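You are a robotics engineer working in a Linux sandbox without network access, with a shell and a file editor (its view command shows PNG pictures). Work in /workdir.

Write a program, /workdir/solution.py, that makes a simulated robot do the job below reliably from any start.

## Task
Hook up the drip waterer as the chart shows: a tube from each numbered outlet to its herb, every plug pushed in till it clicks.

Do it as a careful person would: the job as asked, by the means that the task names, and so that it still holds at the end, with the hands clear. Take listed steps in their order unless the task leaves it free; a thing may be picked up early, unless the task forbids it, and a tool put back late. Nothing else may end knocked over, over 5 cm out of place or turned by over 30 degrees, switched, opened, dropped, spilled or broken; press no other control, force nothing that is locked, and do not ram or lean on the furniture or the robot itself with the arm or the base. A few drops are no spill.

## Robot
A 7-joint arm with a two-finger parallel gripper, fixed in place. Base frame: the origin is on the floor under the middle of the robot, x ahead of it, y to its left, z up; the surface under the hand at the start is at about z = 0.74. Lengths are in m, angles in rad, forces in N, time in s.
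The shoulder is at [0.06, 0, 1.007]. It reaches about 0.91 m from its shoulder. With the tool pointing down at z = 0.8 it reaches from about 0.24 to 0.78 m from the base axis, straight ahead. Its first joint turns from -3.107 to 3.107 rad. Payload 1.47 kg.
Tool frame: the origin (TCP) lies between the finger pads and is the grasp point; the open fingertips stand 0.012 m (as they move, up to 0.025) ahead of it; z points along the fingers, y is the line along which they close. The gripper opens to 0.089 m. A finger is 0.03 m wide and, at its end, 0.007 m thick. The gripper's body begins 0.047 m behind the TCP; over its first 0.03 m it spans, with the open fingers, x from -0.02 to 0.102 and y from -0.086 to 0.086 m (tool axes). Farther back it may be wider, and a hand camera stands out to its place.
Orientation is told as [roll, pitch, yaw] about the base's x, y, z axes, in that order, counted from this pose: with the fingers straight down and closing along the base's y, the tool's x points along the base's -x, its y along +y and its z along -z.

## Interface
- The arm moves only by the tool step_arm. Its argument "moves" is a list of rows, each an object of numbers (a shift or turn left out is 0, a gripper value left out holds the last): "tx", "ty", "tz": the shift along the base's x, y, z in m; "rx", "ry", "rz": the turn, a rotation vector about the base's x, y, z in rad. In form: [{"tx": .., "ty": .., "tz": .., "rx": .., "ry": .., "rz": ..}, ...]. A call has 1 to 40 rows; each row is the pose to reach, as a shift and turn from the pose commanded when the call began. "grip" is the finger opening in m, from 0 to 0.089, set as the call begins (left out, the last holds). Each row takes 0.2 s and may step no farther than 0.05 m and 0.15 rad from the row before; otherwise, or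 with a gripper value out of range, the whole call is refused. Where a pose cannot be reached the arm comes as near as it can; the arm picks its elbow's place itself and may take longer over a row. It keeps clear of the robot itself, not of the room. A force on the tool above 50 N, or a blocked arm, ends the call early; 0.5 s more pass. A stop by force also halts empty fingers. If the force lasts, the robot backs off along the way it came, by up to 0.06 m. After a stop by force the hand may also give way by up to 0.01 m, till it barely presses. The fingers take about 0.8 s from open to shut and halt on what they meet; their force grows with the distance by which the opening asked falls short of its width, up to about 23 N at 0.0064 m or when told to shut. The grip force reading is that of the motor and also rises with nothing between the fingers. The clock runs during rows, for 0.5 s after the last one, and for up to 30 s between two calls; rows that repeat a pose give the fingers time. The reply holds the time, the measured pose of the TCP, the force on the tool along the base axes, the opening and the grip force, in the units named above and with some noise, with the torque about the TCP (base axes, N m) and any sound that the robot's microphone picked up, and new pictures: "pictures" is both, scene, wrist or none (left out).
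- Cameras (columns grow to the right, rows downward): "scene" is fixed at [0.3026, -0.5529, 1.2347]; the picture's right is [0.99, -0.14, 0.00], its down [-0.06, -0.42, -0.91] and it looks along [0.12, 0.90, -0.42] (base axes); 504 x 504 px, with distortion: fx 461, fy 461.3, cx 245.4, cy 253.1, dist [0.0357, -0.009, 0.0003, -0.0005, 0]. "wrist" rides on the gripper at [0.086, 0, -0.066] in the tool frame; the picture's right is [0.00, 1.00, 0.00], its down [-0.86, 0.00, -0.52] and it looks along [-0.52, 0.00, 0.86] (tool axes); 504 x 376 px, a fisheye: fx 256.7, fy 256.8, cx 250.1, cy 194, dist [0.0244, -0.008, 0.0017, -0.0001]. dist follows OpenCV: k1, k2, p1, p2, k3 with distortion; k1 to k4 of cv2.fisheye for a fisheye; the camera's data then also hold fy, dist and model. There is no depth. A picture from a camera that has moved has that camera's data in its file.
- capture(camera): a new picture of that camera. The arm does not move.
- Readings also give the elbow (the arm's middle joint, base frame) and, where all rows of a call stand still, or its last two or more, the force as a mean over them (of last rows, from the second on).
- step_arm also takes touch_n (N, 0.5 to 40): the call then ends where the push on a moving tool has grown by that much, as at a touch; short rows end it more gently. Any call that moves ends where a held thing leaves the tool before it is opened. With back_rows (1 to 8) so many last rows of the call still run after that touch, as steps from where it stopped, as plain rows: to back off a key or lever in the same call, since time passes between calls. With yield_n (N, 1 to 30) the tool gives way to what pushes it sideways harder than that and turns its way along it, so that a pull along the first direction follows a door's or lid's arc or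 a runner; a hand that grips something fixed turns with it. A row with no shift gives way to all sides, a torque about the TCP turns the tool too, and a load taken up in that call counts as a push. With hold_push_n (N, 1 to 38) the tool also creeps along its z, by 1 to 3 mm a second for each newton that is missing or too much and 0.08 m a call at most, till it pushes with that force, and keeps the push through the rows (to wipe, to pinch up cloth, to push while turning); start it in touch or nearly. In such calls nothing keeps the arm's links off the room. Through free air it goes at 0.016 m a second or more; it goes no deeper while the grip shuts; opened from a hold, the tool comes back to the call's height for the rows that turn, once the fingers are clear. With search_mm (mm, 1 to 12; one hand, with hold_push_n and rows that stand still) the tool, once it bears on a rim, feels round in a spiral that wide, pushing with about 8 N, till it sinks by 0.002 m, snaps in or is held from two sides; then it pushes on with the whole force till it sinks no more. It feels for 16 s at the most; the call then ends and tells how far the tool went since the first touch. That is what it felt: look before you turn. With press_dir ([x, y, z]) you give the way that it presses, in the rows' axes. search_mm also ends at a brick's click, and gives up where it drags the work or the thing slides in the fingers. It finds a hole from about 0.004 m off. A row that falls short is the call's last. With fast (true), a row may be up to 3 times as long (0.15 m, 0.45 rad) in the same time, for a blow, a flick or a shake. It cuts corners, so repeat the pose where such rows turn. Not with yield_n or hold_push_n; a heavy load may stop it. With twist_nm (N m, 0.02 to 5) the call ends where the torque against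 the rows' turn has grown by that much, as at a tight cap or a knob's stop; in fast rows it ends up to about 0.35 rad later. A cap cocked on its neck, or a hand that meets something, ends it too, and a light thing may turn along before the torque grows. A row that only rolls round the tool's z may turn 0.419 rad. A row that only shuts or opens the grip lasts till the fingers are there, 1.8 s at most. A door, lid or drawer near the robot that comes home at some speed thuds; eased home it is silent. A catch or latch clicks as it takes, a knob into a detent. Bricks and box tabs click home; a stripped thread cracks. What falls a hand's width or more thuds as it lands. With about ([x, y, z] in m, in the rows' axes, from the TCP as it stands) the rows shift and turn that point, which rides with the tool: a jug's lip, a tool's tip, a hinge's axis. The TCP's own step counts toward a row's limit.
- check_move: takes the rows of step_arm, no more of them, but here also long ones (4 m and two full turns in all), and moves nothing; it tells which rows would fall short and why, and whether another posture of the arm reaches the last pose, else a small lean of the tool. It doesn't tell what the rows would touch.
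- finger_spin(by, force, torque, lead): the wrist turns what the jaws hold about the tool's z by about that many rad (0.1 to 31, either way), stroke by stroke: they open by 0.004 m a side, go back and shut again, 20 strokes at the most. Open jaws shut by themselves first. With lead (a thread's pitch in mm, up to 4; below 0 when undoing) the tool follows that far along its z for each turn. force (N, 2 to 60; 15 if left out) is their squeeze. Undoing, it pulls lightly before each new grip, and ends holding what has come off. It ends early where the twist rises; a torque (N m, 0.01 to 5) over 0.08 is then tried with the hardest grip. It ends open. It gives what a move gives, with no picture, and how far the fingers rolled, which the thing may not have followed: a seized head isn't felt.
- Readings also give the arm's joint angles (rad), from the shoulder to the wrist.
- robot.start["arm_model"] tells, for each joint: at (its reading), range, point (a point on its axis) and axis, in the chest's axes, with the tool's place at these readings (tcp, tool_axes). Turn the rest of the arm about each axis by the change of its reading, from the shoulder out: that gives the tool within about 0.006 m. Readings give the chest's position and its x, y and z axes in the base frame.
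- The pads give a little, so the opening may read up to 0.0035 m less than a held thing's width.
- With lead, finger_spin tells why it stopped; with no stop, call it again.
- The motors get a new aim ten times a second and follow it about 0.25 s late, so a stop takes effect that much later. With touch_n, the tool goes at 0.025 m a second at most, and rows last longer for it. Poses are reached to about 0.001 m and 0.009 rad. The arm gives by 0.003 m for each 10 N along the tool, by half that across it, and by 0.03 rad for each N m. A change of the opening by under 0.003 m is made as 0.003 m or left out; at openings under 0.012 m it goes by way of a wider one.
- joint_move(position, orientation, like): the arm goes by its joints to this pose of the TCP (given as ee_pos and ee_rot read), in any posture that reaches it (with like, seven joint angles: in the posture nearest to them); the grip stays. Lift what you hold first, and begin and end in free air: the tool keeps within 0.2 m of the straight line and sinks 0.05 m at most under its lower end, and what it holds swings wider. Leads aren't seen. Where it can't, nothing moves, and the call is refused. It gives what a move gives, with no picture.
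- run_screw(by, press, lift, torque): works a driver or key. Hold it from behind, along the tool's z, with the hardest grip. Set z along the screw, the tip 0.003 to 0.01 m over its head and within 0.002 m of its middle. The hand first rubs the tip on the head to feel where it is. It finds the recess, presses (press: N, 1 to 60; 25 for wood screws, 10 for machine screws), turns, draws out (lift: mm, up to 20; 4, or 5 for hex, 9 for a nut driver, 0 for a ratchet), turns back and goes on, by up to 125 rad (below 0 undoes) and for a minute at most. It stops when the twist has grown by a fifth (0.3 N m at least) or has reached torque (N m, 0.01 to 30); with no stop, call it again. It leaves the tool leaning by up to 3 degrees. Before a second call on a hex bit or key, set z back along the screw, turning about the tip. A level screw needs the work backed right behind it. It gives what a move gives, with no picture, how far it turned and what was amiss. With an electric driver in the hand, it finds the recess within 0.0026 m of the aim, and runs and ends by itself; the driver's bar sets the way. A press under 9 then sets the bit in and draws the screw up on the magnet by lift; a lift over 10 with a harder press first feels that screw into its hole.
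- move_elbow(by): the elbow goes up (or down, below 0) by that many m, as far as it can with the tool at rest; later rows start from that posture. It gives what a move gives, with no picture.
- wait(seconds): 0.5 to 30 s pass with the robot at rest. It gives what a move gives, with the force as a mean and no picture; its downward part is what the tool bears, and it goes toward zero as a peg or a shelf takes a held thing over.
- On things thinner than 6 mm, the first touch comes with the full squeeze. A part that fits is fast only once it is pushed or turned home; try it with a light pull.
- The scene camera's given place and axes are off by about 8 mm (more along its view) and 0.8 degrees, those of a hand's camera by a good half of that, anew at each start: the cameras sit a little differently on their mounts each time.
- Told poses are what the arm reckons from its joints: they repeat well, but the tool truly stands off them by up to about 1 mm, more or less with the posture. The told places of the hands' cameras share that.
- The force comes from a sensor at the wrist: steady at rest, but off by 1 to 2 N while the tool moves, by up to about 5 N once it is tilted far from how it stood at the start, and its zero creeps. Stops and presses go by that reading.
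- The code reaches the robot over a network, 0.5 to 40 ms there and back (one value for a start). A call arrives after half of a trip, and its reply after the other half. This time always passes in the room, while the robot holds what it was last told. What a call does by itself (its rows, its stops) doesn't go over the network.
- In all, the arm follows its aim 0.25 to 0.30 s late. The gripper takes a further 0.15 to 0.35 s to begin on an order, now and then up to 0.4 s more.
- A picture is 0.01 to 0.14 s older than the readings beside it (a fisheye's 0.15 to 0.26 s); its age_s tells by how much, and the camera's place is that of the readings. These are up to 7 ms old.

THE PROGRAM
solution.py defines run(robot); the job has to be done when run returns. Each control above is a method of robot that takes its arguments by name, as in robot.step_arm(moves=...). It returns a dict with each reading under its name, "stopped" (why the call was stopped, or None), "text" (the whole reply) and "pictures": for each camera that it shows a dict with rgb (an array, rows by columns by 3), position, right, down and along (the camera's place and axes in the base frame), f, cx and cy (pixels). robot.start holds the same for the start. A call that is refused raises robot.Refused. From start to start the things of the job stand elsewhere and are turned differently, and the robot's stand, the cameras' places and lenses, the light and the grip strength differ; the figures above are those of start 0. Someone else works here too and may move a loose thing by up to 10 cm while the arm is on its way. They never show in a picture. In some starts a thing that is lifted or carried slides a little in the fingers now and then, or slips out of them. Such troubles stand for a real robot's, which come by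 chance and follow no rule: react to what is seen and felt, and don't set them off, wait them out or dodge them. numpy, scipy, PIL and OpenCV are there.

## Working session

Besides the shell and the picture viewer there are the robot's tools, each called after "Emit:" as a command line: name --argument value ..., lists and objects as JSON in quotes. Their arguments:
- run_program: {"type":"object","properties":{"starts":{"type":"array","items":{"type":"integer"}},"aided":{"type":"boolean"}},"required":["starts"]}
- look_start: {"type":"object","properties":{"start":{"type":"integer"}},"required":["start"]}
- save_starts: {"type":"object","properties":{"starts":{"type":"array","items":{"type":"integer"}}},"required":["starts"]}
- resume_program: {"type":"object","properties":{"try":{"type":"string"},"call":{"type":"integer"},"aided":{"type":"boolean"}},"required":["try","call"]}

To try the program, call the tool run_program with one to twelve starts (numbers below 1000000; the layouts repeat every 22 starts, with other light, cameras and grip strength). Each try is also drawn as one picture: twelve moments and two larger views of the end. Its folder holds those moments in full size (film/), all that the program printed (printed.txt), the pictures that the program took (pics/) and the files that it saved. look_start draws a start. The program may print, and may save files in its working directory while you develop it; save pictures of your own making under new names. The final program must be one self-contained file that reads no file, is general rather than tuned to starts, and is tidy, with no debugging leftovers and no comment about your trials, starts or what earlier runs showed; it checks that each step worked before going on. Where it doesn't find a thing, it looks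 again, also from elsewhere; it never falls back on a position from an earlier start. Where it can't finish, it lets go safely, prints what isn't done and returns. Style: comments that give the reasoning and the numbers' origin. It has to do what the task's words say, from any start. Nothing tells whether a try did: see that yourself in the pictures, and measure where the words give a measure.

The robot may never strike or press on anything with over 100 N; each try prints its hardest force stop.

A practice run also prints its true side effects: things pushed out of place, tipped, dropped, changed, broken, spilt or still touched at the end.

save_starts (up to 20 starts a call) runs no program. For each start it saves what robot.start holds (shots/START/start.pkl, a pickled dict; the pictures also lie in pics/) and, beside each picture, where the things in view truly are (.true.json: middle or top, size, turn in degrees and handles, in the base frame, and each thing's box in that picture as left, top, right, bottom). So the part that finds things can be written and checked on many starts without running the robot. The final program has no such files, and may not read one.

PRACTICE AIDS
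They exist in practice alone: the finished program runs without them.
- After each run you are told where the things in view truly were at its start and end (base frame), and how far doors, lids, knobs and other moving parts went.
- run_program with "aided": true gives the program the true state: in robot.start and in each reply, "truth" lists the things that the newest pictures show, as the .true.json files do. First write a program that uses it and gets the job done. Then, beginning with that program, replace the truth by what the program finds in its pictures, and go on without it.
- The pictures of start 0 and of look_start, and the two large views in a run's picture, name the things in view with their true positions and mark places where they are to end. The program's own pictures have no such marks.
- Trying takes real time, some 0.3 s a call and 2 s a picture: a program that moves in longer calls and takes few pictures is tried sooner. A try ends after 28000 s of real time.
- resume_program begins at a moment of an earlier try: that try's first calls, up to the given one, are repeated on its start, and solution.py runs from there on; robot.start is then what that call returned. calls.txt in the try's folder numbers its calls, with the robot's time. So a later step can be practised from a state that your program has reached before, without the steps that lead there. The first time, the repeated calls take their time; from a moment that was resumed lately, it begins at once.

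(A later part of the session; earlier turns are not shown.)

```bash
cd /workdir && cat src/d_boxes.py src/e_tubes.py src/f_chart.py src/g_grasp.py
```

```text
# ---------------------------------------------------------------- the waterer and the herb boxes

class Socket:
    def __init__(self, box, offset):
        self.box, self.offset = box, offset
        self.name = None
        self.plugged = False

    @property
    def mouth(self):
        return self.box.frame.to_base([0, self.offset, SOCKET_Z])

    @property
    def heading(self):
        return self.box.frame.heading

    def seated_plug(self):
        plug = Plug(self.mouth - ahead(self.heading) * BODY / 2, self.heading)
        plug.socket = self
        return plug


class Box:
    """A row of sockets on a body. The frame lies in the middle of the mouths and faces into them."""

    def __init__(self, name, count, spacing, width, depth, front, height):
        self.name, self.width, self.depth, self.top = name, width, depth, TABLE + height
        self.front_depth, self.front_top = front[0], TABLE + front[1]       # the low part before the tank or plants
        self.sockets = [Socket(self, ((count - 1) / 2 - k) * spacing) for k in range(count)]     # left to right
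        self.offsets = np.array([socket.offset for socket in self.sockets])
        self.frame = None

    def blocks(self):
        """Lowest and highest corner of the blocks that make up the box, in its own frame."""
        half, floor = self.width / 2, SOCKET_Z - CUBE / 2
        return ([([CUBE, -half, TABLE], [self.depth, half, self.front_top]),
                 ([self.front_depth, -half, TABLE], [self.depth, half, self.top])]
                + [([-0.045 * s.plugged, s.offset - CUBE / 2, floor], [CUBE, s.offset + CUBE / 2, floor + CUBE])
                   for s in self.sockets])

    def distance(self, points, from_above=False):
        """To the box and the plugs in it; `from_above` counts the room under an overhang as taken."""
        local, gaps = self.frame.to_local(points), []
        for low, high in self.blocks():
            low = at_height(low, TABLE - 1) if from_above else low
            gaps.append(norm(np.maximum(np.maximum(low - local, local - high), 0)))
        return np.min(gaps, axis=0)


def make_boxes():
    return [Box('waterer', 5, 0.04, 0.21, 0.184, (0.05, 0.090), 0.140),
            Box('long herb box', 3, 0.11, 0.34, 0.154, (0.07, 0.102), 0.165),
            Box('short herb box', 2, 0.12, 0.245, 0.154, (0.07, 0.102), 0.165)]


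def cube_contrast(views, frame, offsets, shifts):
    """Brightness step across the outline of the black socket cubes, for each shift (u, v, turn) of the frame."""
    along = np.array([-0.006, -0.003, 0.0, 0.003, 0.006])
    total, count = np.zeros(len(shifts)), 0
    cos, sin = np.cos(shifts[:, 2:]), np.sin(shifts[:, 2:])
    for view in views:
        eye = frame.to_local(view.pos)
        gap = max(0.0007, 1.3 * (eye[2] - SOCKET_Z) / view.focal[0])
        pairs = []
        for v, normal in itertools.product(offsets, np.array([[-1.0, 0, 0], [0, 1, 0], [0, -1, 0]])):
            edge = np.array([CUBE / 2, v, SOCKET_Z]) + normal * CUBE / 2
            if norm((eye - edge)[:2]) < 1.1 * (eye[2] - SOCKET_Z):
                # A face that is turned toward the camera ends at its lower edge.
                edge = edge + UP * CUBE / 2 * (-1 if (eye - edge) @ normal > 0 else 1)
                points = edge + along[:, None] * np.cross(normal, UP)
                pairs += list(np.stack([points - normal * gap, points + normal * gap], 1))
        if pairs:
            u, v, z = np.reshape(pairs, (-1, 3)).T
            points = frame.to_base(np.stack([u * cos - v * sin + shifts[:, :1], u * sin + v * cos + shifts[:, 1:2],
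                                             z + 0 * cos], -1))
            light, seen = np.moveaxis(view.sample(np.dstack([view.tone, view.seen]), points), -1, 0)
            clear = seen.reshape(len(shifts), -1, 2).mean((0, 2)) > 0.9
            total += (light[:, 1::2] - light[:, ::2]) @ clear
            count += clear.sum()
    return total / max(count, 1)


def settle_frame(views, frame, offsets, reach, turn):
    """Shifts and turns a box's frame until its cubes' outline fits; returns it with the contrast found."""
    for _ in range(3):
        steps = np.linspace(-1, 1, 9)
        shifts = np.array(list(itertools.product(steps * reach, steps * reach, steps * turn if turn else [0.0])))
        contrast = cube_contrast(views, frame, offsets, shifts)
        best = np.argmax(contrast - 1e-3 * norm(shifts / [reach, reach, turn or 1]))
        frame = Frame(frame.to_base([*shifts[best, :2], 0]), frame.heading + shifts[best, 2])
        reach, turn = reach / 3, turn / 3
    return frame, contrast[best]


def find_boxes(views, frame, boxes):
    """Places each box by its row of black cubes, within 40 degrees of `frame`; False if one isn't to be seen."""
    step, turns = 0.002, np.arange(-40, 41, 2) * DEG
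    us, vs = np.arange(-200, 201) * step, np.arange(-380, 381) * step
    points = frame.grid(us, vs, SOCKET_Z + CUBE / 2)
    # At the height of the cubes' tops, only what stands that high is dark in every view.
    seen = np.array([view.sample(view.seen, points) > 0.9 for view in views])
    light = np.array([view.sample(cv2.GaussianBlur(view.tone, (0, 0), 0.5), points) for view in views])
    light = np.where(seen.any(0), np.minimum((light * seen).max(0), 0.8), 0.4).astype(np.float32)
    cubes = []
    for turn in turns:
        turned = cv2.warpAffine(light, cv2.getRotationMatrix2D((380, 200), turn / DEG, 1), light.shape[::-1],
                                flags=cv2.INTER_LINEAR | cv2.WARP_INVERSE_MAP, borderValue=0.4)
        inside, flank, front = (cv2.blur(turned, size) for size in ((7, 7), (3, 5), (7, 3)))
        around = np.min([np.roll(flank, (-1, 8), (0, 1)), np.roll(flank, (-1, -8), (0, 1)), np.roll(front, 8, 0)], axis=0)
        cubes.append(ndimage.maximum_filter(np.clip(around - inside - np.maximum(inside - 0.3, 0), -0.1, 0.4), 2))
    cubes, found = np.array(cubes), []
    for box in boxes:
        row = np.array([np.roll(cubes, -int(round(offset / step)), 2) for offset in box.offsets])
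        score = row.mean(0) + row.min(0)
        best = np.argwhere(score > max(0.12, 0.3 * score.max()))
        tried = []
        for k, i, j in best[np.argsort(-score[tuple(best.T)])]:
            guess = Frame(Frame(frame.origin, frame.heading + turns[k]).to_base([us[i] - CUBE / 2, vs[j], 0]),
                          frame.heading + turns[k])
            centres = guess.to_base([[CUBE / 2, v, SOCKET_Z] for v in box.offsets])
            if (all(other.distance(centres).min() > 0.012 for other in found)
                    and all(norm(guess.origin - f.origin) > 0.015 for f, _ in tried)):
                settled, contrast = settle_frame(views, guess, box.offsets, 0.006, 4 * DEG)
                tried.append((settled, contrast + score[k, i, j]))
            if len(tried) == 3:
                break
        settled, quality = max(tried, key=lambda t: t[1], default=(None, 0))
        box.quality = [round(float(t[1]), 2) for t in tried]  #dbg
        if quality < 0.4:
            return False
        box.frame = settled
        found.append(box)
    return True


# ---------------------------------------------------------------- tubes

class Tracer:
    """Follows tubes through a block of space in which each cell tells how far the views agree on 'dark line'."""
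    LAYER = 0.004
    LAYERS = 26
    STEPS = 70
    STRIDE = TUBE_LENGTH / STEPS
    FLOOR = TABLE + TUBE_R

    def __init__(self, survey, boxes):
        self.survey = survey
        self.cost = np.empty((self.LAYERS,) + survey.SHAPE, np.float32)
        cells = survey.point(np.moveaxis(np.indices(survey.SHAPE), 0, -1), 0.0)
        solid = np.zeros(survey.SHAPE, bool)
        for box in boxes:
            u, v, _ = np.moveaxis(box.frame.to_local(cells), -1, 0)
            solid |= (u > CUBE - 0.002) & (u < box.depth) & (np.abs(v) < box.width / 2)
        for k in range(self.LAYERS):
            doubt, count = survey.level('no_tube', self.FLOOR + k * self.LAYER)
            # Where no view can tell, a tube is neither likely nor ruled out.
            self.cost[k] = np.sqrt((doubt * count + 0.3 * 0.3) / (count + 0.3))
            self.cost[k][solid] = 1.0

    def cost_at(self, points):
        cell = self.survey.cell(points)
        layer = (points[..., 2] - self.FLOOR) / self.LAYER
        return ndimage.map_coordinates(self.cost, [layer, cell[..., 0], cell[..., 1]], order=1, mode='nearest')

    def follow(self, start, targets):
        """Beam search from a plug's rear; for each target plug the cheapest path of about one tube's length."""
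        stride = self.STRIDE
        turns, tilts = (a.ravel() * DEG for a in np.meshgrid([0, 6, -6, 13, -13, 22, -22], [0, 9, -9]))
        bending = 0.5 * (turns / (22 * DEG)) ** 2 + 0.12 * (tilts / (9 * DEG)) ** 2
        pos = at_height(start.rear, max(start.rear[2], self.FLOOR))[None]
        yaw, pitch, cost = np.array([start.heading + np.pi]), np.array([-start.pitch]), np.zeros(1)
        ends = np.array([at_height(t.rear, max(t.rear[2], self.FLOOR)) for t in targets])
        history, arrivals = [(pos, None)], {}
        for step in range(1, self.STEPS + 6):
            parent = np.repeat(np.arange(len(pos)), len(turns))
            yaw, pitch = (yaw[:, None] + turns).ravel(), (pitch[:, None] + tilts).ravel()
            way = np.c_[np.cos(yaw) * np.cos(pitch), np.sin(yaw) * np.cos(pitch), np.sin(pitch)]
            new = pos[parent] + stride * way
            pitch[new[:, 2] < self.FLOOR] = 0.0
            new[:, 2] = np.maximum(new[:, 2], self.FLOOR)
            doubt = (self.cost_at(new) + self.cost_at((new + pos[parent]) / 2)) / 2
            cost = cost[parent] + np.tile(bending, len(pos)) + doubt + 2 * doubt ** 2 + 2 * (new[:, 2] - self.FLOOR)
            # Of paths that reach the same spot in the same direction only the cheapest goes on.
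            order = np.argsort(cost)
            order = order[cost[order] < cost.min() + 22]
            key = np.round(np.c_[new[order] / [0.0035, 0.0035, 0.008], yaw[order] / 0.25]).astype(np.int64)
            first = np.unique(key @ [10 ** 9, 10 ** 6, 10 ** 3, 1], return_index=True)[1]
            keep = order[np.sort(first)[:700]]
            pos, yaw, pitch, cost = new[keep], yaw[keep], pitch[keep], cost[keep]
            history.append((pos, parent[keep]))
            if step >= self.STEPS - 6:
                for k, target in enumerate(targets):
                    gap = ends[k] - pos
                    left = gap @ ahead(target.heading)
                    total = (cost * self.STEPS / step + (gap @ left_of(target.heading) / 0.002) ** 2 + (gap[:, 2] / 0.006) ** 2
                             + (wrap(yaw - target.heading) / 0.35) ** 2 + 99 * (np.abs(left) > 0.6 * stride)
                             + ((step * stride + left - TUBE_LENGTH) / 0.007) ** 2)
                    best = total.argmin()
                    if total[best] < arrivals.get(k, (np.inf,))[0]:
                        arrivals[k] = (total[best], step, best)
        results = []
        for k in range(len(targets)):
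            total, step, index = arrivals[k]
            path = []
            for points, parent in history[step::-1]:
                path.append(points[index])
                index = None if parent is None else parent[index]
            results.append((min(total, 200.0), np.array(path[::-1])))
        return results


def pairings(items):
    if not items:
        yield []
    for k in range(1, len(items)):
        for rest in pairings(items[1:k] + items[k + 1:]):
            yield [(items[0], items[k])] + rest


def link_plugs(tracer, plugs, bias):
    """Pairs the plugs up by their tubes and turns each the right way round. `bias` adds to a pair's cost."""
    ends = []
    for k, plug in enumerate(plugs):
        options = [plug] if plug.socket else [plug, plug.reversed()]
        # The tube's end is the one where the dark goes on beyond the length of a stem.
        doubts = [tracer.cost_at(p.rear - np.array([0.008, 0.012, 0.016])[:, None] * p.axis).mean() for p in options]
        ends += [(k, p) for p, doubt in zip(options, doubts) if doubt < min(doubts) + 0.3]
    found = [tracer.follow(end, [p for _, p in ends]) for _, end in ends]
    links = {}
    for a, b in itertools.combinations(range(len(ends)), 2):
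        (there, path), (back, back_path) = found[a][b], found[b][a]
        pair = ends[a][0], ends[b][0]
        cost = min(there, back) + min(abs(there - back), 8) / 2 + bias(plugs[pair[0]], plugs[pair[1]])
        if cost < links.get(pair, (np.inf,))[0]:
            links[pair] = (cost, ends[a][1], ends[b][1], path if there <= back else back_path[::-1])
    ranked = sorted((sum(links[pair][0] for pair in pairing), pairing) for pairing in pairings(list(range(len(plugs)))))
    for total, pairing in ranked[::-1]:
        for a, b in pairing:
            plugs[a].regret[plugs[b]] = plugs[b].regret[plugs[a]] = total - ranked[0][0]
    for a, b in ranked[0][1]:
        cost, first, second, path = links[a, b]
        for plug, end, mate, points in ((plugs[a], first, plugs[b], path), (plugs[b], second, plugs[a], path[::-1])):
            plug.heading, plug.pitch, plug.mate, plug.tube = end.heading, end.pitch, mate, points
            plug.cost = cost  #dbg


# ---------------------------------------------------------------- the chart and the labels

def hue_of(colour, white):
    """Colour against the white beside it, without its brightness."""
    shares = np.asarray(colour) / white
    return shares / shares.sum()


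def chart_colours(view, row):
    """The swatch that each of the chart's lines ends in, from the first line down; None if it can't be read."""
    # The picture is straightened onto a plane about where the chart leans, 0.33 behind the sockets.
    up, left = np.meshgrid(np.arange(0.25, -0.25, -0.00125), np.arange(0.4, -0.4, -0.00125), indexing='ij')
    rgb = view.sample(view.rgb, row.to_base(np.stack([0.33 + 0.45 * up, left, TABLE + 0.2 + 0.9 * up], -1)))
    rgb = cv2.GaussianBlur(rgb, (0, 0), 1.0)
    paper = cv2.blur(cv2.morphologyEx(rgb, cv2.MORPH_CLOSE, disc(41)), (9, 9)) + 1
    shares = rgb / paper
    coloured = (np.ptp(shares, axis=-1) > 0.2 * shares.max(-1)) & (np.ptp(paper, axis=-1) < 0.3 * paper.max(-1))
    labels, _ = ndimage.label(ndimage.binary_opening(coloured, np.ones((3, 3))))
    places, hues = [], []
    for k, window in enumerate(ndimage.find_objects(labels)):
        spot = labels[window] == k + 1
        if 14 < spot.shape[0] < 50 and 7 < spot.shape[1] < spot.shape[0] and spot.mean() > 0.6:
            places.append(np.array([(w.start + w.stop) / 2 for w in window]))
            hues.append(hue_of(np.median(shares[window][ndimage.binary_erosion(spot)], axis=0), 1.0))
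    # The lines are numbered 1 to 5 from the top: an evenly spaced column of five upright, unlike swatches.
    for first, last in itertools.permutations(places, 2):
        way = (last - first) / 4
        if 20 < way[0] < 70 and abs(way[1]) < 0.4 * way[0]:
            gaps = norm(first + np.arange(5)[:, None, None] * way - np.array(places))
            column = np.array(hues)[gaps.argmin(1)]
            if gaps.min(1).max() < 0.22 * way[0] and np.ptp(column, axis=0).max() > 0.15:
                return column
    return None


def tag_colour(views, socket):
    """The colour tag at the left end of the white label, 0.07 by 0.022, that sits above a herb's socket."""
    up, left = np.meshgrid(np.arange(55, 5, -1) * 0.001, np.arange(55, -55, -1) * 0.001, indexing='ij')
    points = socket.box.frame.to_base(np.stack([np.full_like(up, CUBE), left + socket.offset, up + SOCKET_Z], -1))
    readings = []
    for view in views:
        way = points[25, 20] - view.pos
        facing = way @ ahead(socket.heading) / norm(way) ** 2
        if facing > 0.4 and view.sample(view.seen, points[10:40, 5:95]).min() > 0.5:
            rgb = view.sample(view.rgb, points)
            white = cv2.blur(cv2.dilate(rgb.min(-1), np.ones((1, 3))), (69, 21))[15:36, 51:72]
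            row, column = np.add(np.unravel_index(white.argmax(), white.shape), (15, 51))
            paper = np.percentile(rgb[row - 9:row + 10, column - 30:column + 30], 85, axis=(0, 1))
            tag = np.median(rgb[row - 6:row + 7, column - 43:column - 36], axis=(0, 1))
            readings.append((facing, hue_of(tag, paper)))
    return max(readings, key=lambda r: r[0])[1] if readings else None


def match_herbs(swatches, tags):
    """For each line of the chart the index of its herb; None unless every tag is clearly nearest to one swatch."""
    if swatches is None or any(tag is None for tag in tags):
        return None
    gaps = norm(swatches[:, None] - np.array(tags))
    ranked = sorted((gaps[range(5), order].sum(), order) for order in itertools.permutations(range(5)))
    clear = ranked[1][0] - ranked[0][0] > 0.05 and gaps[range(5), ranked[0][1]].max() < 0.15
    return ranked[0][1] if clear else None


# ---------------------------------------------------------------- grasps

TIP = 0.025             # how far the nearly shut fingertips stand ahead of the TCP
PAD = 0.015             # half a finger's width
FINGER = 0.007          # its thickness
PLUG_GAP = 0.021        # the opening with which the fingers come down round a plug
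TUBE_GAP = 0.014        # and round a tube


def hand_points(opening):
    """Points over the fingers, their links, the palm and the camera, in the tool frame."""
    half = opening / 2
    blocks = [((-PAD, PAD), (half, half + FINGER), (-0.014, TIP)), ((-0.011, 0.011), (half, half + 0.012), (-0.014, 0.01)),
              ((-0.035, 0.035), (0.0, 0.049), (-0.12, -0.047)), ((0.072, 0.105), (0.0, 0.022), (-0.095, -0.055))]
    for t in np.linspace(0, 1, 5):
        y, z = half + 0.012 + t * (0.048 - half), -0.014 - t * 0.026
        blocks.append(((-0.008, 0.008), (y, y), (z, z)))
    points = np.concatenate([list(itertools.product(*[np.linspace(a, b, int((b - a) / 0.015) + 2) for a, b in block]))
                             for block in blocks])
    return np.r_[points, points * [1, -1, 1]]


HAND = hand_points(PLUG_GAP)


def strain(pose):
    """0 for an easy pose, 1 or more for one that the arm can't take."""
    stretch = pose.stretch()
    return max(0.0, (stretch - 0.55) / 0.08, (0.28 - stretch) / 0.07, (abs(pose.wrist_turn()) - 2.4) / 0.4)


def awkwardness(pose, boxes):
    """Cost of bringing the hand down to a pose, infinite if it would touch a box or is out of reach."""
    if strain(pose) >= 1:
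        return np.inf
    points = pose.pos + HAND @ pose.axes.T
    room = min(box.distance(points, from_above=True).min() for box in boxes)
    return np.inf if room < 0.003 else strain(pose) ** 2 + max(0.0, 1 - room / 0.01)


def pinch_pose(point, heading, lean, roll, tip_z):
    """The pads' lowest corner is `tip_z` high, and the middle of their ends is over the line through `point`."""
    pose = Pose(point, heading, lean, roll)
    up = attitude(heading, 0.0, roll) @ [0, 0, -1]
    corners = np.array([[x, y, TIP] for x in (-PAD, PAD) for y in (-1, 1)]) * [1, PLUG_GAP / 2 + FINGER, 1]
    rise = (tip_z - point[2] - (corners @ pose.axes[2]).min()) / up[2]
    return pose.shifted(up * rise - ahead(heading) * TIP * np.sin(lean))


class Hold:
    """Where a plug sits between the pads: its shoulder in the tool frame, and the lean at which it is level."""

    def __init__(self, pose, plug):
        self.shoulder = (plug.shoulder - pose.pos) @ pose.axes * [1, 0, 1]
        self.lean = pose.lean - plug.pitch

    def pose_for(self, shoulder, heading, roll=0.0):
        pose = Pose(shoulder, heading, self.lean, roll)
        return pose.shifted(-pose.axes @ self.shoulder)


def insertion_roll(hold, socket, boxes):
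    """The roll about the plug's axis that suits a socket best, with room to twist either way, and its cost."""
    options = []
    for roll in np.array([0, 12, -12, 24, -24, 36, -36]) * DEG:
        # The pads end 0.002 behind the shoulder, so the hand is tried a little short of home.
        poses = [hold.pose_for(socket.mouth - ahead(socket.heading) * 0.004, socket.heading, roll + twist)
                 for twist in (-TWIST, TWIST)]
        options.append((max(awkwardness(pose, boxes) for pose in poses) + 0.6 * abs(roll), roll))
        if options[-1][0] < 0.7 and roll == 0:
            break
    return min(options)


TWIST = 0.22


def plan_plug_grasp(plug, socket, boxes):
    """Cost and pose of the grasp from which the plug can go into the socket: camera ahead, hand leaning back."""
    best = (np.inf, None)
    for lean in np.array([18, 25, 32, 39]) * DEG:
        point = plug.shoulder - ahead(plug.heading) * (PAD * np.cos(lean) + 0.002)
        poses = [pinch_pose(point, plug.heading, lean, roll, TABLE + 0.0008) for roll in np.array([0, 9, -9]) * DEG]
        cost, pose = min(((awkwardness(p, boxes) + 3 * abs(p.roll) + 2 * (lean - 18 * DEG), p) for p in poses),
                         key=lambda option: option[0])
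        if cost < best[0]:
            cost += insertion_roll(Hold(pose, plug), socket, boxes)[0]
            best = min(best, (cost, pose), key=lambda option: option[0])
    return best


def plan_pinch(point, heading, boxes, leans, rolls, tip_z):
    """Cost and pose of a grasp that only serves to move something; the camera may face either way."""
    poses = [pinch_pose(point, way, lean * DEG, roll * DEG, tip_z)
             for way in (heading, wrap(heading + np.pi)) for lean in leans for roll in rolls]
    return min(((awkwardness(p, boxes) + abs(p.lean) + 2 * abs(p.roll) + 0.05 * abs(p.wrist_turn()), p) for p in poses),
               key=lambda option: option[0])


class Clutter:
    """Everything on the table but one plug and the first `own` metres of its tube, as seen from above."""

    def __init__(self, plugs, plug, own):
        points = [np.full((1, 2), 9.0)]
        for other in plugs:
            if other is not plug:
                outline = [other.centre + other.axis * s + left_of(other.heading) * t
                           for s in (-0.01, -0.003, 0.003, 0.01) for t in (-0.005, 0.005)]
                points.append(np.array(outline + [other.centre + other.axis * s for s in (-0.018, 0.016, 0.021)])[:, :2])
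            if other.tube is not None and other is not plug.mate:
                tube = np.concatenate([other.tube, (other.tube[1:] + other.tube[:-1]) / 2])
                if other is plug:
                    along = np.r_[np.arange(len(other.tube)), np.arange(len(other.tube) - 1) + 0.5] * Tracer.STRIDE
                    tube = tube[along > own]
                points.append(tube[:, :2])
        self.tree = cKDTree(np.concatenate(points))

    def room(self, centres, headings, spots=(-0.016, -0.007, 0.002, 0.011)):
        """Free width on either side of a plug lying there, or of a piece of tube."""
        ways = np.stack([np.cos(headings), np.sin(headings)], -1)
        points = np.asarray(centres)[..., None, :2] + np.array(spots)[:, None] * ways[..., None, :]
        return self.tree.query(points)[0].min(-1) - TUBE_R


def free_width(view, plug):
    """How far to either side of a plug the bare table reaches, in a picture taken from straight above it."""
    along, aside = np.arange(-0.023, 0.022, 0.001), np.arange(-0.03, 0.0301, 0.0005)
    points = Frame(plug.centre, plug.heading).grid(along, aside, plug.centre[2] - 0.002)
    taken = np.maximum(view.sample(view.rubber, points), view.sample(view.orange, points)) > 0.5
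    taken &= np.abs(aside) > np.where(np.abs(along) < BODY / 2 + 0.003, PLUG_R + 0.0025, 0.0075)[:, None]
    return np.abs(aside)[ndimage.binary_opening(taken, np.ones((3, 3))).any(0)].min(initial=0.03)


def dragged(chain, shifts):
    """Where a chain of points ends up when its first one is pulled along each of the shifts."""
    chains = np.repeat(chain[None, :, :2], len(shifts), axis=0)
    lengths = norm(np.diff(chain, axis=0))
    for _ in range(20):
        chains[:, 0] += shifts[:, :2] / 20
        for k, length in enumerate(lengths):
            link = chains[:, k + 1] - chains[:, k]
            chains[:, k + 1] = chains[:, k] + link * (length / np.maximum(norm(link), 1e-6))[:, None]
    return chains
```

```bash
cd /workdir && cat src/h_bench.py
```

```text
# ---------------------------------------------------------------- what is where

class Setback(Exception):
    """A step didn't work out. The hand is empty and clear, and the bench has to be looked over again."""


class Bench:
    # Camera places (u, v) in the row's frame. They are staggered, so that no tube runs along all baselines.
    SWEEP = [(0.0, 0.28), (-0.14, 0.22), (-0.22, 0.03), (0.03, -0.05), (-0.12, -0.25), (0.02, -0.38)]
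    SECOND_LOOK = [(-0.16, -0.45), (-0.30, -0.20), (-0.07, 0.08), (-0.30, 0.25), (-0.10, 0.45)]

    def __init__(self, arm):
        self.arm, self.mount, self.boxes = arm, np.zeros(6), make_boxes()
        self.row = None         # frame at the middle outlet, facing the row of boxes
        self.partner = {}       # the socket at the other end of each socket's tube, by the chart
        self.plugs = []
        self.survey = self.to_edge = None

    def view(self):
        return View(self.arm.reply, self.mount)

    def look(self, camera, heading, lean):
        """A picture with open fingers from as near to a place of the camera as the arm gets with ease."""
        pose = Pose(camera, heading, lean)
        pose = pose.shifted(-pose.axes @ CAMERA_IN_TOOL)
        outward = 0.005 * ahead(bearing(pose.pos - SHOULDER))
        while pose.stretch() > 0.61:
            pose = pose.shifted(-outward)
        while pose.stretch() < 0.26:
            pose = pose.shifted(outward)
        if not self.arm.travel(pose, rest=2, grip=WIDE_OPEN, pictures='wrist'):
            self.arm.shift([0, 0, 0], rest=2, pictures='wrist')
        return self.view()

    def sweep(self, spots, z=1.10):
        """Pictures from several places, each tilted so that the sockets stay inside its upper edge."""
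        places = [self.row.to_base([u, v, z]) for u, v in spots]
        order = range(len(spots))[::1 if norm(places[0] - self.arm.pos) < norm(places[-1] - self.arm.pos) else -1]
        return [self.look(places[k], self.row.heading, np.arctan2(0.09 - spots[k][0], z - 0.81) - 10 * DEG) for k in order]

    def find_row(self):
        """The tubes lie in front of the boxes and along them, which tells where to look for those."""
        frame, here = tube_bundle(self.view()), bearing(self.arm.pos - SHOULDER)
        for swing in (0, -0.8, 0.8, -1.6, 1.6, -2.2):
            if frame is None:
                heading = np.clip(here + swing, -2.2, 2.2)
                frame = tube_bundle(self.look(at_height(SHOULDER + 0.45 * ahead(heading), 1.2), heading, 12 * DEG))
            if frame is not None:
                views = [self.look(frame.to_base([0.12, 0, 1.2]), frame.heading, 12 * DEG)]
                frame = tube_bundle(views[0]) or frame
                self.row = Frame(frame.to_base([0.14, 0, 0]), frame.heading)
                if self.place_boxes(views + self.sweep([(0, -0.2), (0, 0.2)], 1.17), views):
                    ends = sorted((s.mouth for s in self.sockets), key=lambda p: p @ left_of(self.row.heading))
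                    self.row = Frame(self.boxes[0].frame.origin, bearing(ends[-1] - ends[0]) - np.pi / 2)
                    return views
                frame = None
        raise Setback('the waterer and the herb boxes were not found')

    def place_boxes(self, views, kept=None):
        for spots in ([], [(0.02, -0.3), (0.04, 0.0), (0.02, 0.3)], [(0.09, 0.25), (0.1, -0.02), (0.09, -0.3)]):
            views = views + (self.sweep(spots, 1.15) if spots else [])
            if find_boxes(views, self.row, self.boxes):
                if kept is not None:
                    kept[:] = views
                return True
        return False

    @property
    def sockets(self):
        return [socket for box in self.boxes for socket in box.sockets]

    def study(self):
        """The first look round: the boxes, the camera's own place, the tubes and the chart."""
        high = self.find_row()
        views = self.sweep(self.SWEEP)
        for _ in range(2):
            plugs = find_plugs(Survey(views, self.row), self.inside_a_box)
            if len(plugs) >= 5:
                self.mount = calibrate(high + views, plugs, self.mount)
        say('mount', self.mount.round(4))  #dbg
        self.take_stock(views)
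        self.read_chart(views)

    def read_chart(self, views):
        outlets, herbs = self.sockets[:5], self.sockets[5:]
        for v, z, lean in ((0.0, 1.27, 58), (-0.12, 1.25, 62), (0.12, 1.22, 62), (-0.25, 1.27, 58)):
            swatches = chart_colours(self.look(self.row.to_base([0, v, z]), self.row.heading, lean * DEG), self.row)
            order = match_herbs(swatches, [tag_colour(views, herb) for herb in herbs])
            if order:
                for number, (outlet, k) in enumerate(zip(outlets, order), 1):
                    outlet.name, herbs[k].name = f'outlet {number}', f'the herb of outlet {number}'
                    self.partner.update({outlet: herbs[k], herbs[k]: outlet})
                return
            if swatches is not None:
                views = views + [self.look(box.frame.to_base([-0.14, v / 4, 1.04]), box.frame.heading, 36 * DEG)
                                 for box in self.boxes[1:]]
        raise Setback('the chart could not be matched with the labels')

    def inside_a_box(self, point):
        """The labels' red and orange tags are no plugs."""
        return min(box.distance(point) for box in self.boxes) < 0.004

    def take_stock(self, views=None):
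        """Finds the boxes, all ten plugs and the tubes between them anew."""
        views = views or self.sweep(self.SWEEP)
        if not self.place_boxes(views):
            raise Setback('the boxes were not found again')
        for more in ([], self.SECOND_LOOK):
            views = views + (self.sweep(more, 1.05) if more else [])
            self.survey = Survey(views, self.row)
            for socket in self.sockets:
                socket.plugged = socket.plugged and unexplained_orange(views, socket.seated_plug(), []) > 0.25
            plugs = [socket.seated_plug() for socket in self.sockets if socket.plugged]
            plugs += find_plugs(self.survey, self.inside_a_box, plugs, 10 - len(plugs))
            if len(plugs) == 10:
                break
        else:
            keep('lost', self, plugs)  #dbg
            raise Setback(f'only {len(plugs)} of the ten plugs were found')
        before = self.recognise(plugs)
        # What earlier looks said about the pairs counts too, but no more than a clear new look can overrule.
        link_plugs(Tracer(self.survey, self.boxes), plugs,
                   lambda a, b: min([old.regret.get(mate, 30) for old in before[a] for mate in before[b]] + [30]) / 2)
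        self.plugs = plugs
        warmth, count = self.survey.level('warmth', TABLE)
        table = cv2.morphologyEx(((warmth > 0.4) & (count > 0.5)).astype(np.uint8), cv2.MORPH_CLOSE, disc(21))
        self.to_edge = ndimage.distance_transform_edt(table) * self.survey.STEP
        keep('stock', self, plugs)  #dbg

    def recognise(self, plugs):
        """For each plug, the plugs of the last look that it may be: one if it lies where it lay."""
        before = {}
        for plug in plugs:
            for old in self.plugs:
                if (old.socket is plug.socket and (plug.socket or norm(old.centre - plug.centre) < 0.009)
                        and abs(np.sin(old.heading - plug.heading)) < 0.4):
                    before[plug], plug.troubles = [old], old.troubles
        moved = [old for old in self.plugs if [old] not in before.values()]
        return {plug: before.get(plug, moved) for plug in plugs}

    def edge_distance(self, points):
        return ndimage.map_coordinates(self.to_edge, np.moveaxis(self.survey.cell(np.atleast_2d(points)), -1, 0), order=1)

    def open_links(self):
        return [(outlet, self.partner[outlet]) for outlet in self.sockets[:5]
                if not (outlet.plugged and self.partner[outlet].plugged)]
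```

```bash
cd /workdir && cat src/i_job.py
```

```text
# ---------------------------------------------------------------- the job

CARRY_Z = TABLE + 0.105     # of a carried plug: over the tubes that arch down from the sockets, and the rims
FREE_Z = TABLE + 0.23       # of the TCP: the hand may go anywhere at this height
ROOM = PLUG_GAP / 2 + FINGER


class Job:
    def __init__(self, robot):
        self.arm = Arm(robot)
        self.bench = Bench(self.arm)

    # -------- choosing

    def hindrance(self, plug, socket):
        """0 for a plug that can be taken as it lies, 1 if it has to be moved first."""
        bench = self.bench
        if (plug.troubles or abs(plug.centre[2] - TABLE - PLUG_R) > 0.005 or bench.edge_distance(plug.centre)[0] < 0.015
                or plan_plug_grasp(plug, socket, bench.boxes)[1] is None):
            return 1.0
        room = Clutter(bench.plugs, plug, 0.06).room(plug.centre, plug.heading)
        return float(np.clip((ROOM + 0.004 - room) / 0.01, 0, 1))

    def choose(self):
        """The next plug and its socket. A tube that has been begun is finished first."""
        bench = self.bench
        loose = [plug for plug in bench.plugs if not plug.socket]
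        for plug in loose:
            if plug.mate.socket and not bench.partner[plug.mate.socket].plugged:
                return plug, bench.partner[plug.mate.socket]
        # Short links go first: their loops stay near the waterer, off the plugs that still lie about.
        links = [link for link in bench.open_links() if not (link[0].plugged or link[1].plugged)]
        spans = [norm(outlet.mouth - herb.mouth) for outlet, herb in links]
        options = []
        for (outlet, herb), span in zip(links, spans):
            for plug in loose:
                # The plugs keep their sides, so that the tube hangs in an open U.
                if span < min(spans) + 0.12 and not plug.mate.socket and \
                        (plug.centre - plug.mate.centre) @ (herb.mouth - outlet.mouth) > 0:
                    way = norm(plug.centre - herb.mouth) + norm(plug.mate.centre - outlet.mouth)
                    at_herb, at_outlet = self.hindrance(plug, herb), self.hindrance(plug.mate, outlet)
                    options.append((way + at_herb + 0.5 * at_outlet, plug, herb))
                    options.append((way + at_outlet + 0.7 * at_herb + 0.3, plug.mate, outlet))
        if not options:
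            raise Setback('the tubes do not lead where they should')
        return min(options, key=lambda option: option[0])[1:]

    # -------- taking hold and letting go

    def look_down_at(self, point, pose, pictures=2):
        """Close pictures of a point: one from the side for its height, the last from straight above."""
        aside = 0.08 * ahead(self.bench.row.heading) * (1 if norm((point - SHOULDER)[:2]) < 0.36 else -1)
        camera = at_height(point, TABLE + 0.235)
        return [self.bench.look(camera + shift, pose.heading, max(pose.lean, 10 * DEG)) for shift in (aside, 0)[-pictures:]]

    def look_closely(self, plug, pose):
        """Places a plug exactly, and returns the picture from above it."""
        views = self.look_down_at(plug.centre, pose)
        seen, share = fit_plug(views, plug, [other for other in self.bench.plugs if other is not plug])
        say('close', share, (seen.centre - plug.centre).round(4), seen.centre[2], wrap(seen.heading - plug.heading) / DEG, seen.pitch / DEG)  #dbg
        if share < 0.55 or norm(seen.centre - plug.centre) > 0.012 or abs(wrap(seen.heading - plug.heading)) > 0.4:
            self.let_go()
            raise Setback('a plug is no longer where it was')
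        plug.centre, plug.heading, plug.pitch = seen.centre, seen.heading, seen.pitch
        return views[-1]

    def pinch(self, pose, gap, widths, touch=True):
        """Comes down round something and grips it. True if the fingers then read a width in the range given."""
        arm, up = self.arm, attitude(pose.heading, 0.0, pose.roll) @ [0, 0, -1]
        over = pose.shifted(up * 0.03)
        if not (arm.move(over.at_height(max(arm.pos[2], over.pos[2])), rest=4, grip=gap)
                and arm.move(over, pose.shifted(up * 0.009), pace=0.025)):
            return False
        arm.move(pose.shifted(-up * 0.005 * touch), pace=0.0015, touch_n=3)
        say('touch', arm.pos - pose.pos, arm.reply['stopped'])  #dbg
        if (arm.pos - pose.pos) @ up > 0.002 or norm(arm.pos - pose.pos) > 0.007:
            return False
        if touch:
            arm.shift(up * 0.0008)
        arm.shift([0, 0, 0], grip=0.0, pictures='wrist')
        return widths[0] < arm.opening < widths[1]

    def let_go(self):
        """Opens just enough to clear what was held, and rises."""
        arm = self.arm
        if arm.opening < PLUG_GAP - 0.003:
            arm.shift([0, 0, 0], grip=PLUG_GAP + 0.001 if arm.opening > 0.009 else TUBE_GAP)
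        pose = arm.pose
        if pose.pos[2] < FREE_Z:
            clear = pose.shifted(attitude(pose.heading, 0.0, pose.roll) @ [0, 0, -0.03])
            arm.move(clear, self.within_reach(clear.at_height(max(FREE_Z, clear.pos[2]))), pace=0.03)

    @staticmethod
    def within_reach(pose):
        outward = 0.005 * ahead(bearing(pose.pos - SHOULDER))
        while pose.stretch() > 0.63:
            pose = pose.shifted(-outward)
        while pose.stretch() < 0.21:
            pose = pose.shifted(outward)
        return pose

    def take(self, plug, socket):
        """Grips a plug for its socket and returns how it sits in the hand."""
        boxes = self.bench.boxes
        view = self.look_closely(plug, plan_plug_grasp(plug, socket, boxes)[1])
        pose = plan_plug_grasp(plug, socket, boxes)[1]
        say('free', free_width(view, plug), pose and (pose.lean / DEG, pose.roll / DEG, pose.stretch()))  #dbg
        if (pose is None or free_width(view, plug) < ROOM - 0.001 or abs(plug.centre[2] - TABLE - PLUG_R) > 0.004
                or not self.pinch(pose, PLUG_GAP, (0.013, 0.0162))):
            plug.troubles += 1
            self.let_go()
            raise Setback('a plug could not be gripped where it lay')
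        # The fingers have just touched the table, which gives the height better than the pictures do.
        tips = self.arm.pos[2] - pose.pos[2]
        if plug.centre[2] < TABLE + PLUG_R + 0.0015 and abs(plug.pitch) < 4 * DEG:
            plug.centre[2], plug.pitch = TABLE + PLUG_R + tips, 0.0
        return Hold(self.arm.pose, plug)

    def spot_cost(self, plug, centres, headings, own):
        """How poor a place on the table is for taking a plug up again."""
        bench = self.bench
        centres = np.c_[centres[:, :2], np.full(len(centres), TABLE + PLUG_R)]
        out = centres - SHOULDER
        reach = norm(out[:, :2])
        shortfalls = [(0.036 - Clutter(bench.plugs, plug, own).room(centres, headings)) * 50,
                      (0.085 - np.min([box.distance(centres, from_above=True) for box in bench.boxes], axis=0)) * 25,
                      (0.05 - bench.edge_distance(centres)) * 40, (0.29 - reach) * 20, (reach - 0.72) * 15,
                      (np.abs(wrap(bearing(out) - headings)) - 2.2) * 2]
        if plug.mate.socket:
            shortfalls.append((norm(centres - plug.mate.rear) - 0.52) * 50)
        return np.maximum(shortfalls, 0).sum(0)

    def clear_spot(self, plug):
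        """Cost, shift and turn to a better place. A tube gives way to the side, but springs back lengthwise."""
        shifts = Frame([0, 0, 0], plug.heading).grid(*[np.arange(-0.16, 0.161, 0.01)] * 2, 0.0).reshape(-1, 3)
        turns = np.arctan(shifts @ left_of(plug.heading) / 0.18)
        costs = (self.spot_cost(plug, plug.centre + shifts, plug.heading + turns, 0.3) + 3 * norm(shifts)
                 + 3 * np.abs(shifts @ ahead(plug.heading)) + plug.troubles * (norm(shifts) < 0.025))
        best = costs.argmin()
        return costs[best], shifts[best], turns[best]

    def set_down(self, pose, over):
        """Takes what is held over to a pose on the table, `over` metres above it, and lets go there."""
        arm = self.arm
        arm.move(arm.pose.at_height(max(arm.pos[2], pose.pos[2] + over)), pace=0.01, touch_n=8)
        arm.move(pose.at_height(arm.pos[2]), pace=0.02, touch_n=8)
        arm.move(arm.pose.at_height(pose.pos[2] + 0.001), pace=0.005, touch_n=4)
        self.let_go()

    def rearrange(self, plug):
        """Moves a plug that can't be taken as it lies, by its top or by its tube, to where it can."""
        boxes, options = self.bench.boxes, []
        clutter = Clutter(self.bench.plugs, plug, 0.36)
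        # Fingertips that stop 0.0015 below its axis pass over the tubes beside it, but not over one on top.
        others = [norm(other.centre - plug.centre) for other in self.bench.plugs if other is not plug]
        covered = clutter.room(plug.centre, plug.heading) < 0.004 and plug.centre[2] < TABLE + PLUG_R + 0.003
        if not covered and min(others) > 0.03 and abs(plug.pitch) < 20 * DEG:
            cost, pose = plan_pinch(plug.centre, plug.heading, boxes, (0,), (0,), plug.centre[2] - 0.0018)
            options.append((cost + self.clear_spot(plug)[0] + 0.8 * (plug.troubles > 1), pose, None, None))
        shifts = Frame([0, 0, 0], 0.0).grid(*[np.arange(-0.18, 0.181, 0.015)] * 2, 0.0).reshape(-1, 3)
        tube, last = plug.tube, -9
        for k in range(3, 40):
            onward = bearing(tube[k + 2] - tube[k - 2])
            if (k < last + 5 or len(options) > 4 or tube[k, 2] > TABLE + 0.022 or self.bench.edge_distance(tube[k])[0] < 0.02
                    or clutter.room(tube[k], onward, (-0.01, 0, 0.01)) < TUBE_GAP / 2 + FINGER + 0.002):
                continue
            cost, pose = plan_pinch(at_height(tube[k], TABLE + TUBE_R), onward, boxes, (0, 20, 40), (0,), TABLE + 0.0008)
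            if np.isfinite(cost):
                last = k
                chains = dragged(np.r_[tube[k:0:-2], [plug.rear, plug.centre]], shifts)
                costs = (self.spot_cost(plug, chains[:, -1], bearing(chains[:, -1] - chains[:, -2]), 0.36) + 3 * norm(shifts)
                         + 9 * (shifts @ ahead(onward) < -0.2 * norm(shifts)) + 9 * (norm(shifts) < 0.03)
                         + np.array([9 * (strain(pose.shifted(shift)) > 0.9) for shift in shifts])
                         + 9 * (self.bench.edge_distance(tube[k] + shifts) < 0.02)
                         + 9 * (np.min([box.distance(tube[k] + shifts, True) for box in boxes], axis=0) < 0.07))
                options.append((cost + costs.min() + 0.4 + 0.015 * k, pose, k, shifts[costs.argmin()]))
        options = sorted((option for option in options if np.isfinite(option[0])), key=lambda option: option[0])
        say('rearrange', covered, plug.troubles, [(round(o[0], 2), o[2], o[3]) for o in options])  #dbg
        if not options:
            raise Setback('a plug lies where the hand can reach neither it nor its tube')
        _, pose, k, shift = options[max(plug.troubles - 2, 0) % len(options)]
        plug.troubles += 1
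        if k is None:
            self.move_by_top(plug, pose)
        else:
            self.move_by_tube(tube[k], pose, shift)

    def move_by_top(self, plug, pose):
        self.look_closely(plug, pose)
        heading = plug.heading + np.pi * (np.cos(pose.heading - plug.heading) < 0)
        pose = pinch_pose(plug.centre, heading, 0.0, 0.0, max(plug.centre[2], TABLE + PLUG_R) - 0.0018)
        if not self.pinch(pose, PLUG_GAP, (0.011, 0.0175), touch=False):
            self.let_go()
            raise Setback('a plug could not be picked out')
        _, shift, turn = self.clear_spot(plug)
        say('by top', shift, turn / DEG)  #dbg
        goal = Pose(pose.pos + shift + UP * (TABLE + PLUG_R - plug.centre[2]), heading + turn)
        self.set_down(goal, 0.025)
        plug.centre, plug.heading, plug.troubles = at_height(plug.centre + shift, TABLE + PLUG_R), plug.heading + turn, 0

    def move_by_tube(self, point, pose, shift):
        view = self.look_down_at(point, pose, 1)[0]
        aside = np.arange(-0.009, 0.0091, 0.0005)
        profile = view.sample(view.rubber, Frame(point, pose.heading).grid([-0.005, 0, 0.005], aside, point[2])).mean(0)
        profile = ndimage.uniform_filter1d(profile, 11)
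        best = np.argmax(profile - 10 * np.abs(aside))
        say('by tube', point, shift, profile[best], aside[best])  #dbg
        pose = pose.shifted(left_of(pose.heading) * aside[best])
        if profile[best] < 0.4 or not self.pinch(pose, TUBE_GAP, (0.0025, 0.008)):
            self.let_go()
            raise Setback('a tube could not be gripped')
        self.set_down(pose.shifted(shift), 0.02)

    # -------- carrying and plugging in

    def carry(self, plug, hold, socket):
        """Lifts the plug, turns it to face the row, and takes it along a lane 0.11 in front of the sockets."""
        arm, bench = self.arm, self.bench
        roll = insertion_roll(hold, socket, bench.boxes)[1]
        goal = at_height(socket.mouth - 0.06 * ahead(socket.heading), CARRY_Z)
        start = at_height(plug.shoulder - 0.015 * plug.axis, CARRY_Z)
        outward = -ahead(bench.row.heading)
        way = []
        for share in (0.25, 0.5, 0.75):
            point = start + (goal - start) * share
            room = min(box.distance(at_height(point, SOCKET_Z)) for box in bench.boxes)
            way.append(point + outward * max(0.09 - room, 0))
        first = hold.pose_for(start, plug.heading, arm.pose.roll)
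        last = hold.pose_for(goal, socket.heading, roll)
        yaw = arm.yaw_between(first, last, arm.wrist_turn)
        poses = [hold.pose_for(point, plug.heading + yaw * share, roll * share) for point, share in zip(way, (0.5, 0.85, 1))]
        poses = [arm.pose.shifted(UP * 0.02)] + [self.within_reach(pose) for pose in [first] + poses + [last]]
        arrived = arm.move(*poses, pace=0.04, rest=2, touch_n=8, pictures='wrist')
        if not arrived or arm.opening < 0.011:
            self.give_up_plug(plug, hold, 'a tube caught on the way')

    def give_up_plug(self, plug, hold, why):
        """Lays the plug down at the nearest clear place, if it is still in the hand."""
        arm = self.arm
        say('give up', why)  #dbg
        if arm.opening > 0.011:
            plug.centre = at_height(arm.pos + arm.axes @ hold.shoulder - ahead(arm.pose.heading) * BODY / 2, TABLE + PLUG_R)
            plug.heading, plug.pitch = arm.pose.heading, 0.0
            _, shift, turn = self.clear_spot(plug)
            plug.centre, plug.heading = plug.centre + shift, plug.heading + turn
            self.set_down(self.within_reach(hold.pose_for(plug.shoulder, plug.heading)), CARRY_Z - TABLE)
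        self.let_go()
        raise Setback(why)

    def line_up(self, plug, hold, socket):
        """Brings the stem to 0.005 before the socket, going by pictures of its cube."""
        arm, box = self.arm, socket.box
        for offsets, reach, back in ((box.offsets, 0.009, 0.016), ([socket.offset], 0.004, None)):
            view = self.bench.view()
            frame, contrast = settle_frame([view], box.frame, offsets, reach, 0.0)
            say('cube', round(contrast, 2), box.frame.to_local(frame.origin).round(4))  #dbg
            if contrast < 0.2:
                arm.move(arm.pose.shifted(UP * 0.04 - 0.03 * ahead(socket.heading)))
                self.give_up_plug(plug, hold, 'a box is no longer where it was')
            box.frame = frame
            if back:
                roll = insertion_roll(hold, socket, self.bench.boxes)[1]
                pose = hold.pose_for(socket.mouth - back * ahead(socket.heading), socket.heading, roll)
                if not arm.move(pose.shifted(UP * 0.02 - 0.005 * ahead(socket.heading)), pose, pace=0.02, rest=2,
                                touch_n=6, pictures='wrist'):
                    arm.move(arm.pose.shifted(UP * 0.04 - 0.03 * ahead(socket.heading)))
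                    self.give_up_plug(plug, hold, 'something is in the way of a socket')

    def push_home(self, hold, socket):
        """Pushes the plug in with a to-and-fro twist; True at the click.

        The fit's friction is more than it takes to slide a herb box, about 12 N. A twist uses that friction
        up sideways, so that the plug creeps home under a lighter push.
        """
        arm, way, tare = self.arm, ahead(socket.heading), self.arm.force

        def depth():
            return (arm.pos + arm.axes @ hold.shoulder - socket.mouth) @ way

        def report(tag):  #dbg
            say(tag, socket.box.frame.axes @ (arm.pos + arm.axes @ hold.shoulder - socket.mouth), (socket.box.frame.axes @ (arm.force - tare)).round(1), arm.reply.get('heard'))  #dbg

        arm.move(hold.pose_for(socket.mouth - 0.0065 * way, socket.heading, arm.pose.roll), pace=0.002, rest=2, touch_n=6)
        report('enter')  #dbg
        if depth() < -0.0095:
            return False
        clicked = False
        for attempt in range(16):
            force = arm.force - tare
            push = -force @ way
            # Arm and pads give about 0.0005 per newton along the plug, a third of that across it.
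            advance = way * np.clip((9.5 + 0.5 * attempt - push) * 0.0005, 0, 0.005) + (force + push * way) * 0.00012
            twists = [0, 0.5, 1, 0.5, 0, -0.5, -1, -0.5, 0, 0.5, 1, 0.5, 0, -0.5, -1, -0.5, 0, 0, 0]
            arm.step([np.r_[advance, way * TWIST * t] for t in twists], about=(arm.axes @ hold.shoulder).tolist())
            report('twist')  #dbg
            clicked = 'snap' in str(arm.reply.get('heard')) or 'click' in str(arm.reply.get('heard'))
            if clicked or depth() > 0.02 or arm.opening < 0.011:
                break
        force = arm.force - tare
        arm.shift(way * (force @ way) * 0.0004, rest=1)
        return clicked

    def connect(self, plug, socket):
        hold = self.take(plug, socket)
        self.carry(plug, hold, socket)
        self.line_up(plug, hold, socket)
        if not self.push_home(hold, socket):
            self.arm.move(self.arm.pose.shifted(-0.03 * ahead(socket.heading)), pace=0.005)
            self.give_up_plug(plug, hold, f'a plug did not click into {socket.name}')
        socket.plugged, plug.socket, plug.heading = True, socket, socket.heading
        self.let_go()

    def work(self):
        bench = self.bench
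        bench.study()
        for _ in range(30):
            try:
                plug, socket = self.choose()
                say('== next', socket.name, bench.row.to_local(plug.centre).round(3), self.hindrance(plug, socket))  #dbg
                if self.hindrance(plug, socket) < 1:
                    self.connect(plug, socket)
                else:
                    self.rearrange(plug)
            except Setback as setback:
                say('SETBACK', setback)  #dbg
            bench.take_stock()
            if not bench.open_links():
                return


def run(robot):
    job = Job(robot)
    try:
        job.work()
    except Setback as setback:
        print(f'Stopped: {setback}.')
    for outlet, herb in job.bench.open_links():
        print(f'Not done: the tube from {outlet.name} to its herb.')
```

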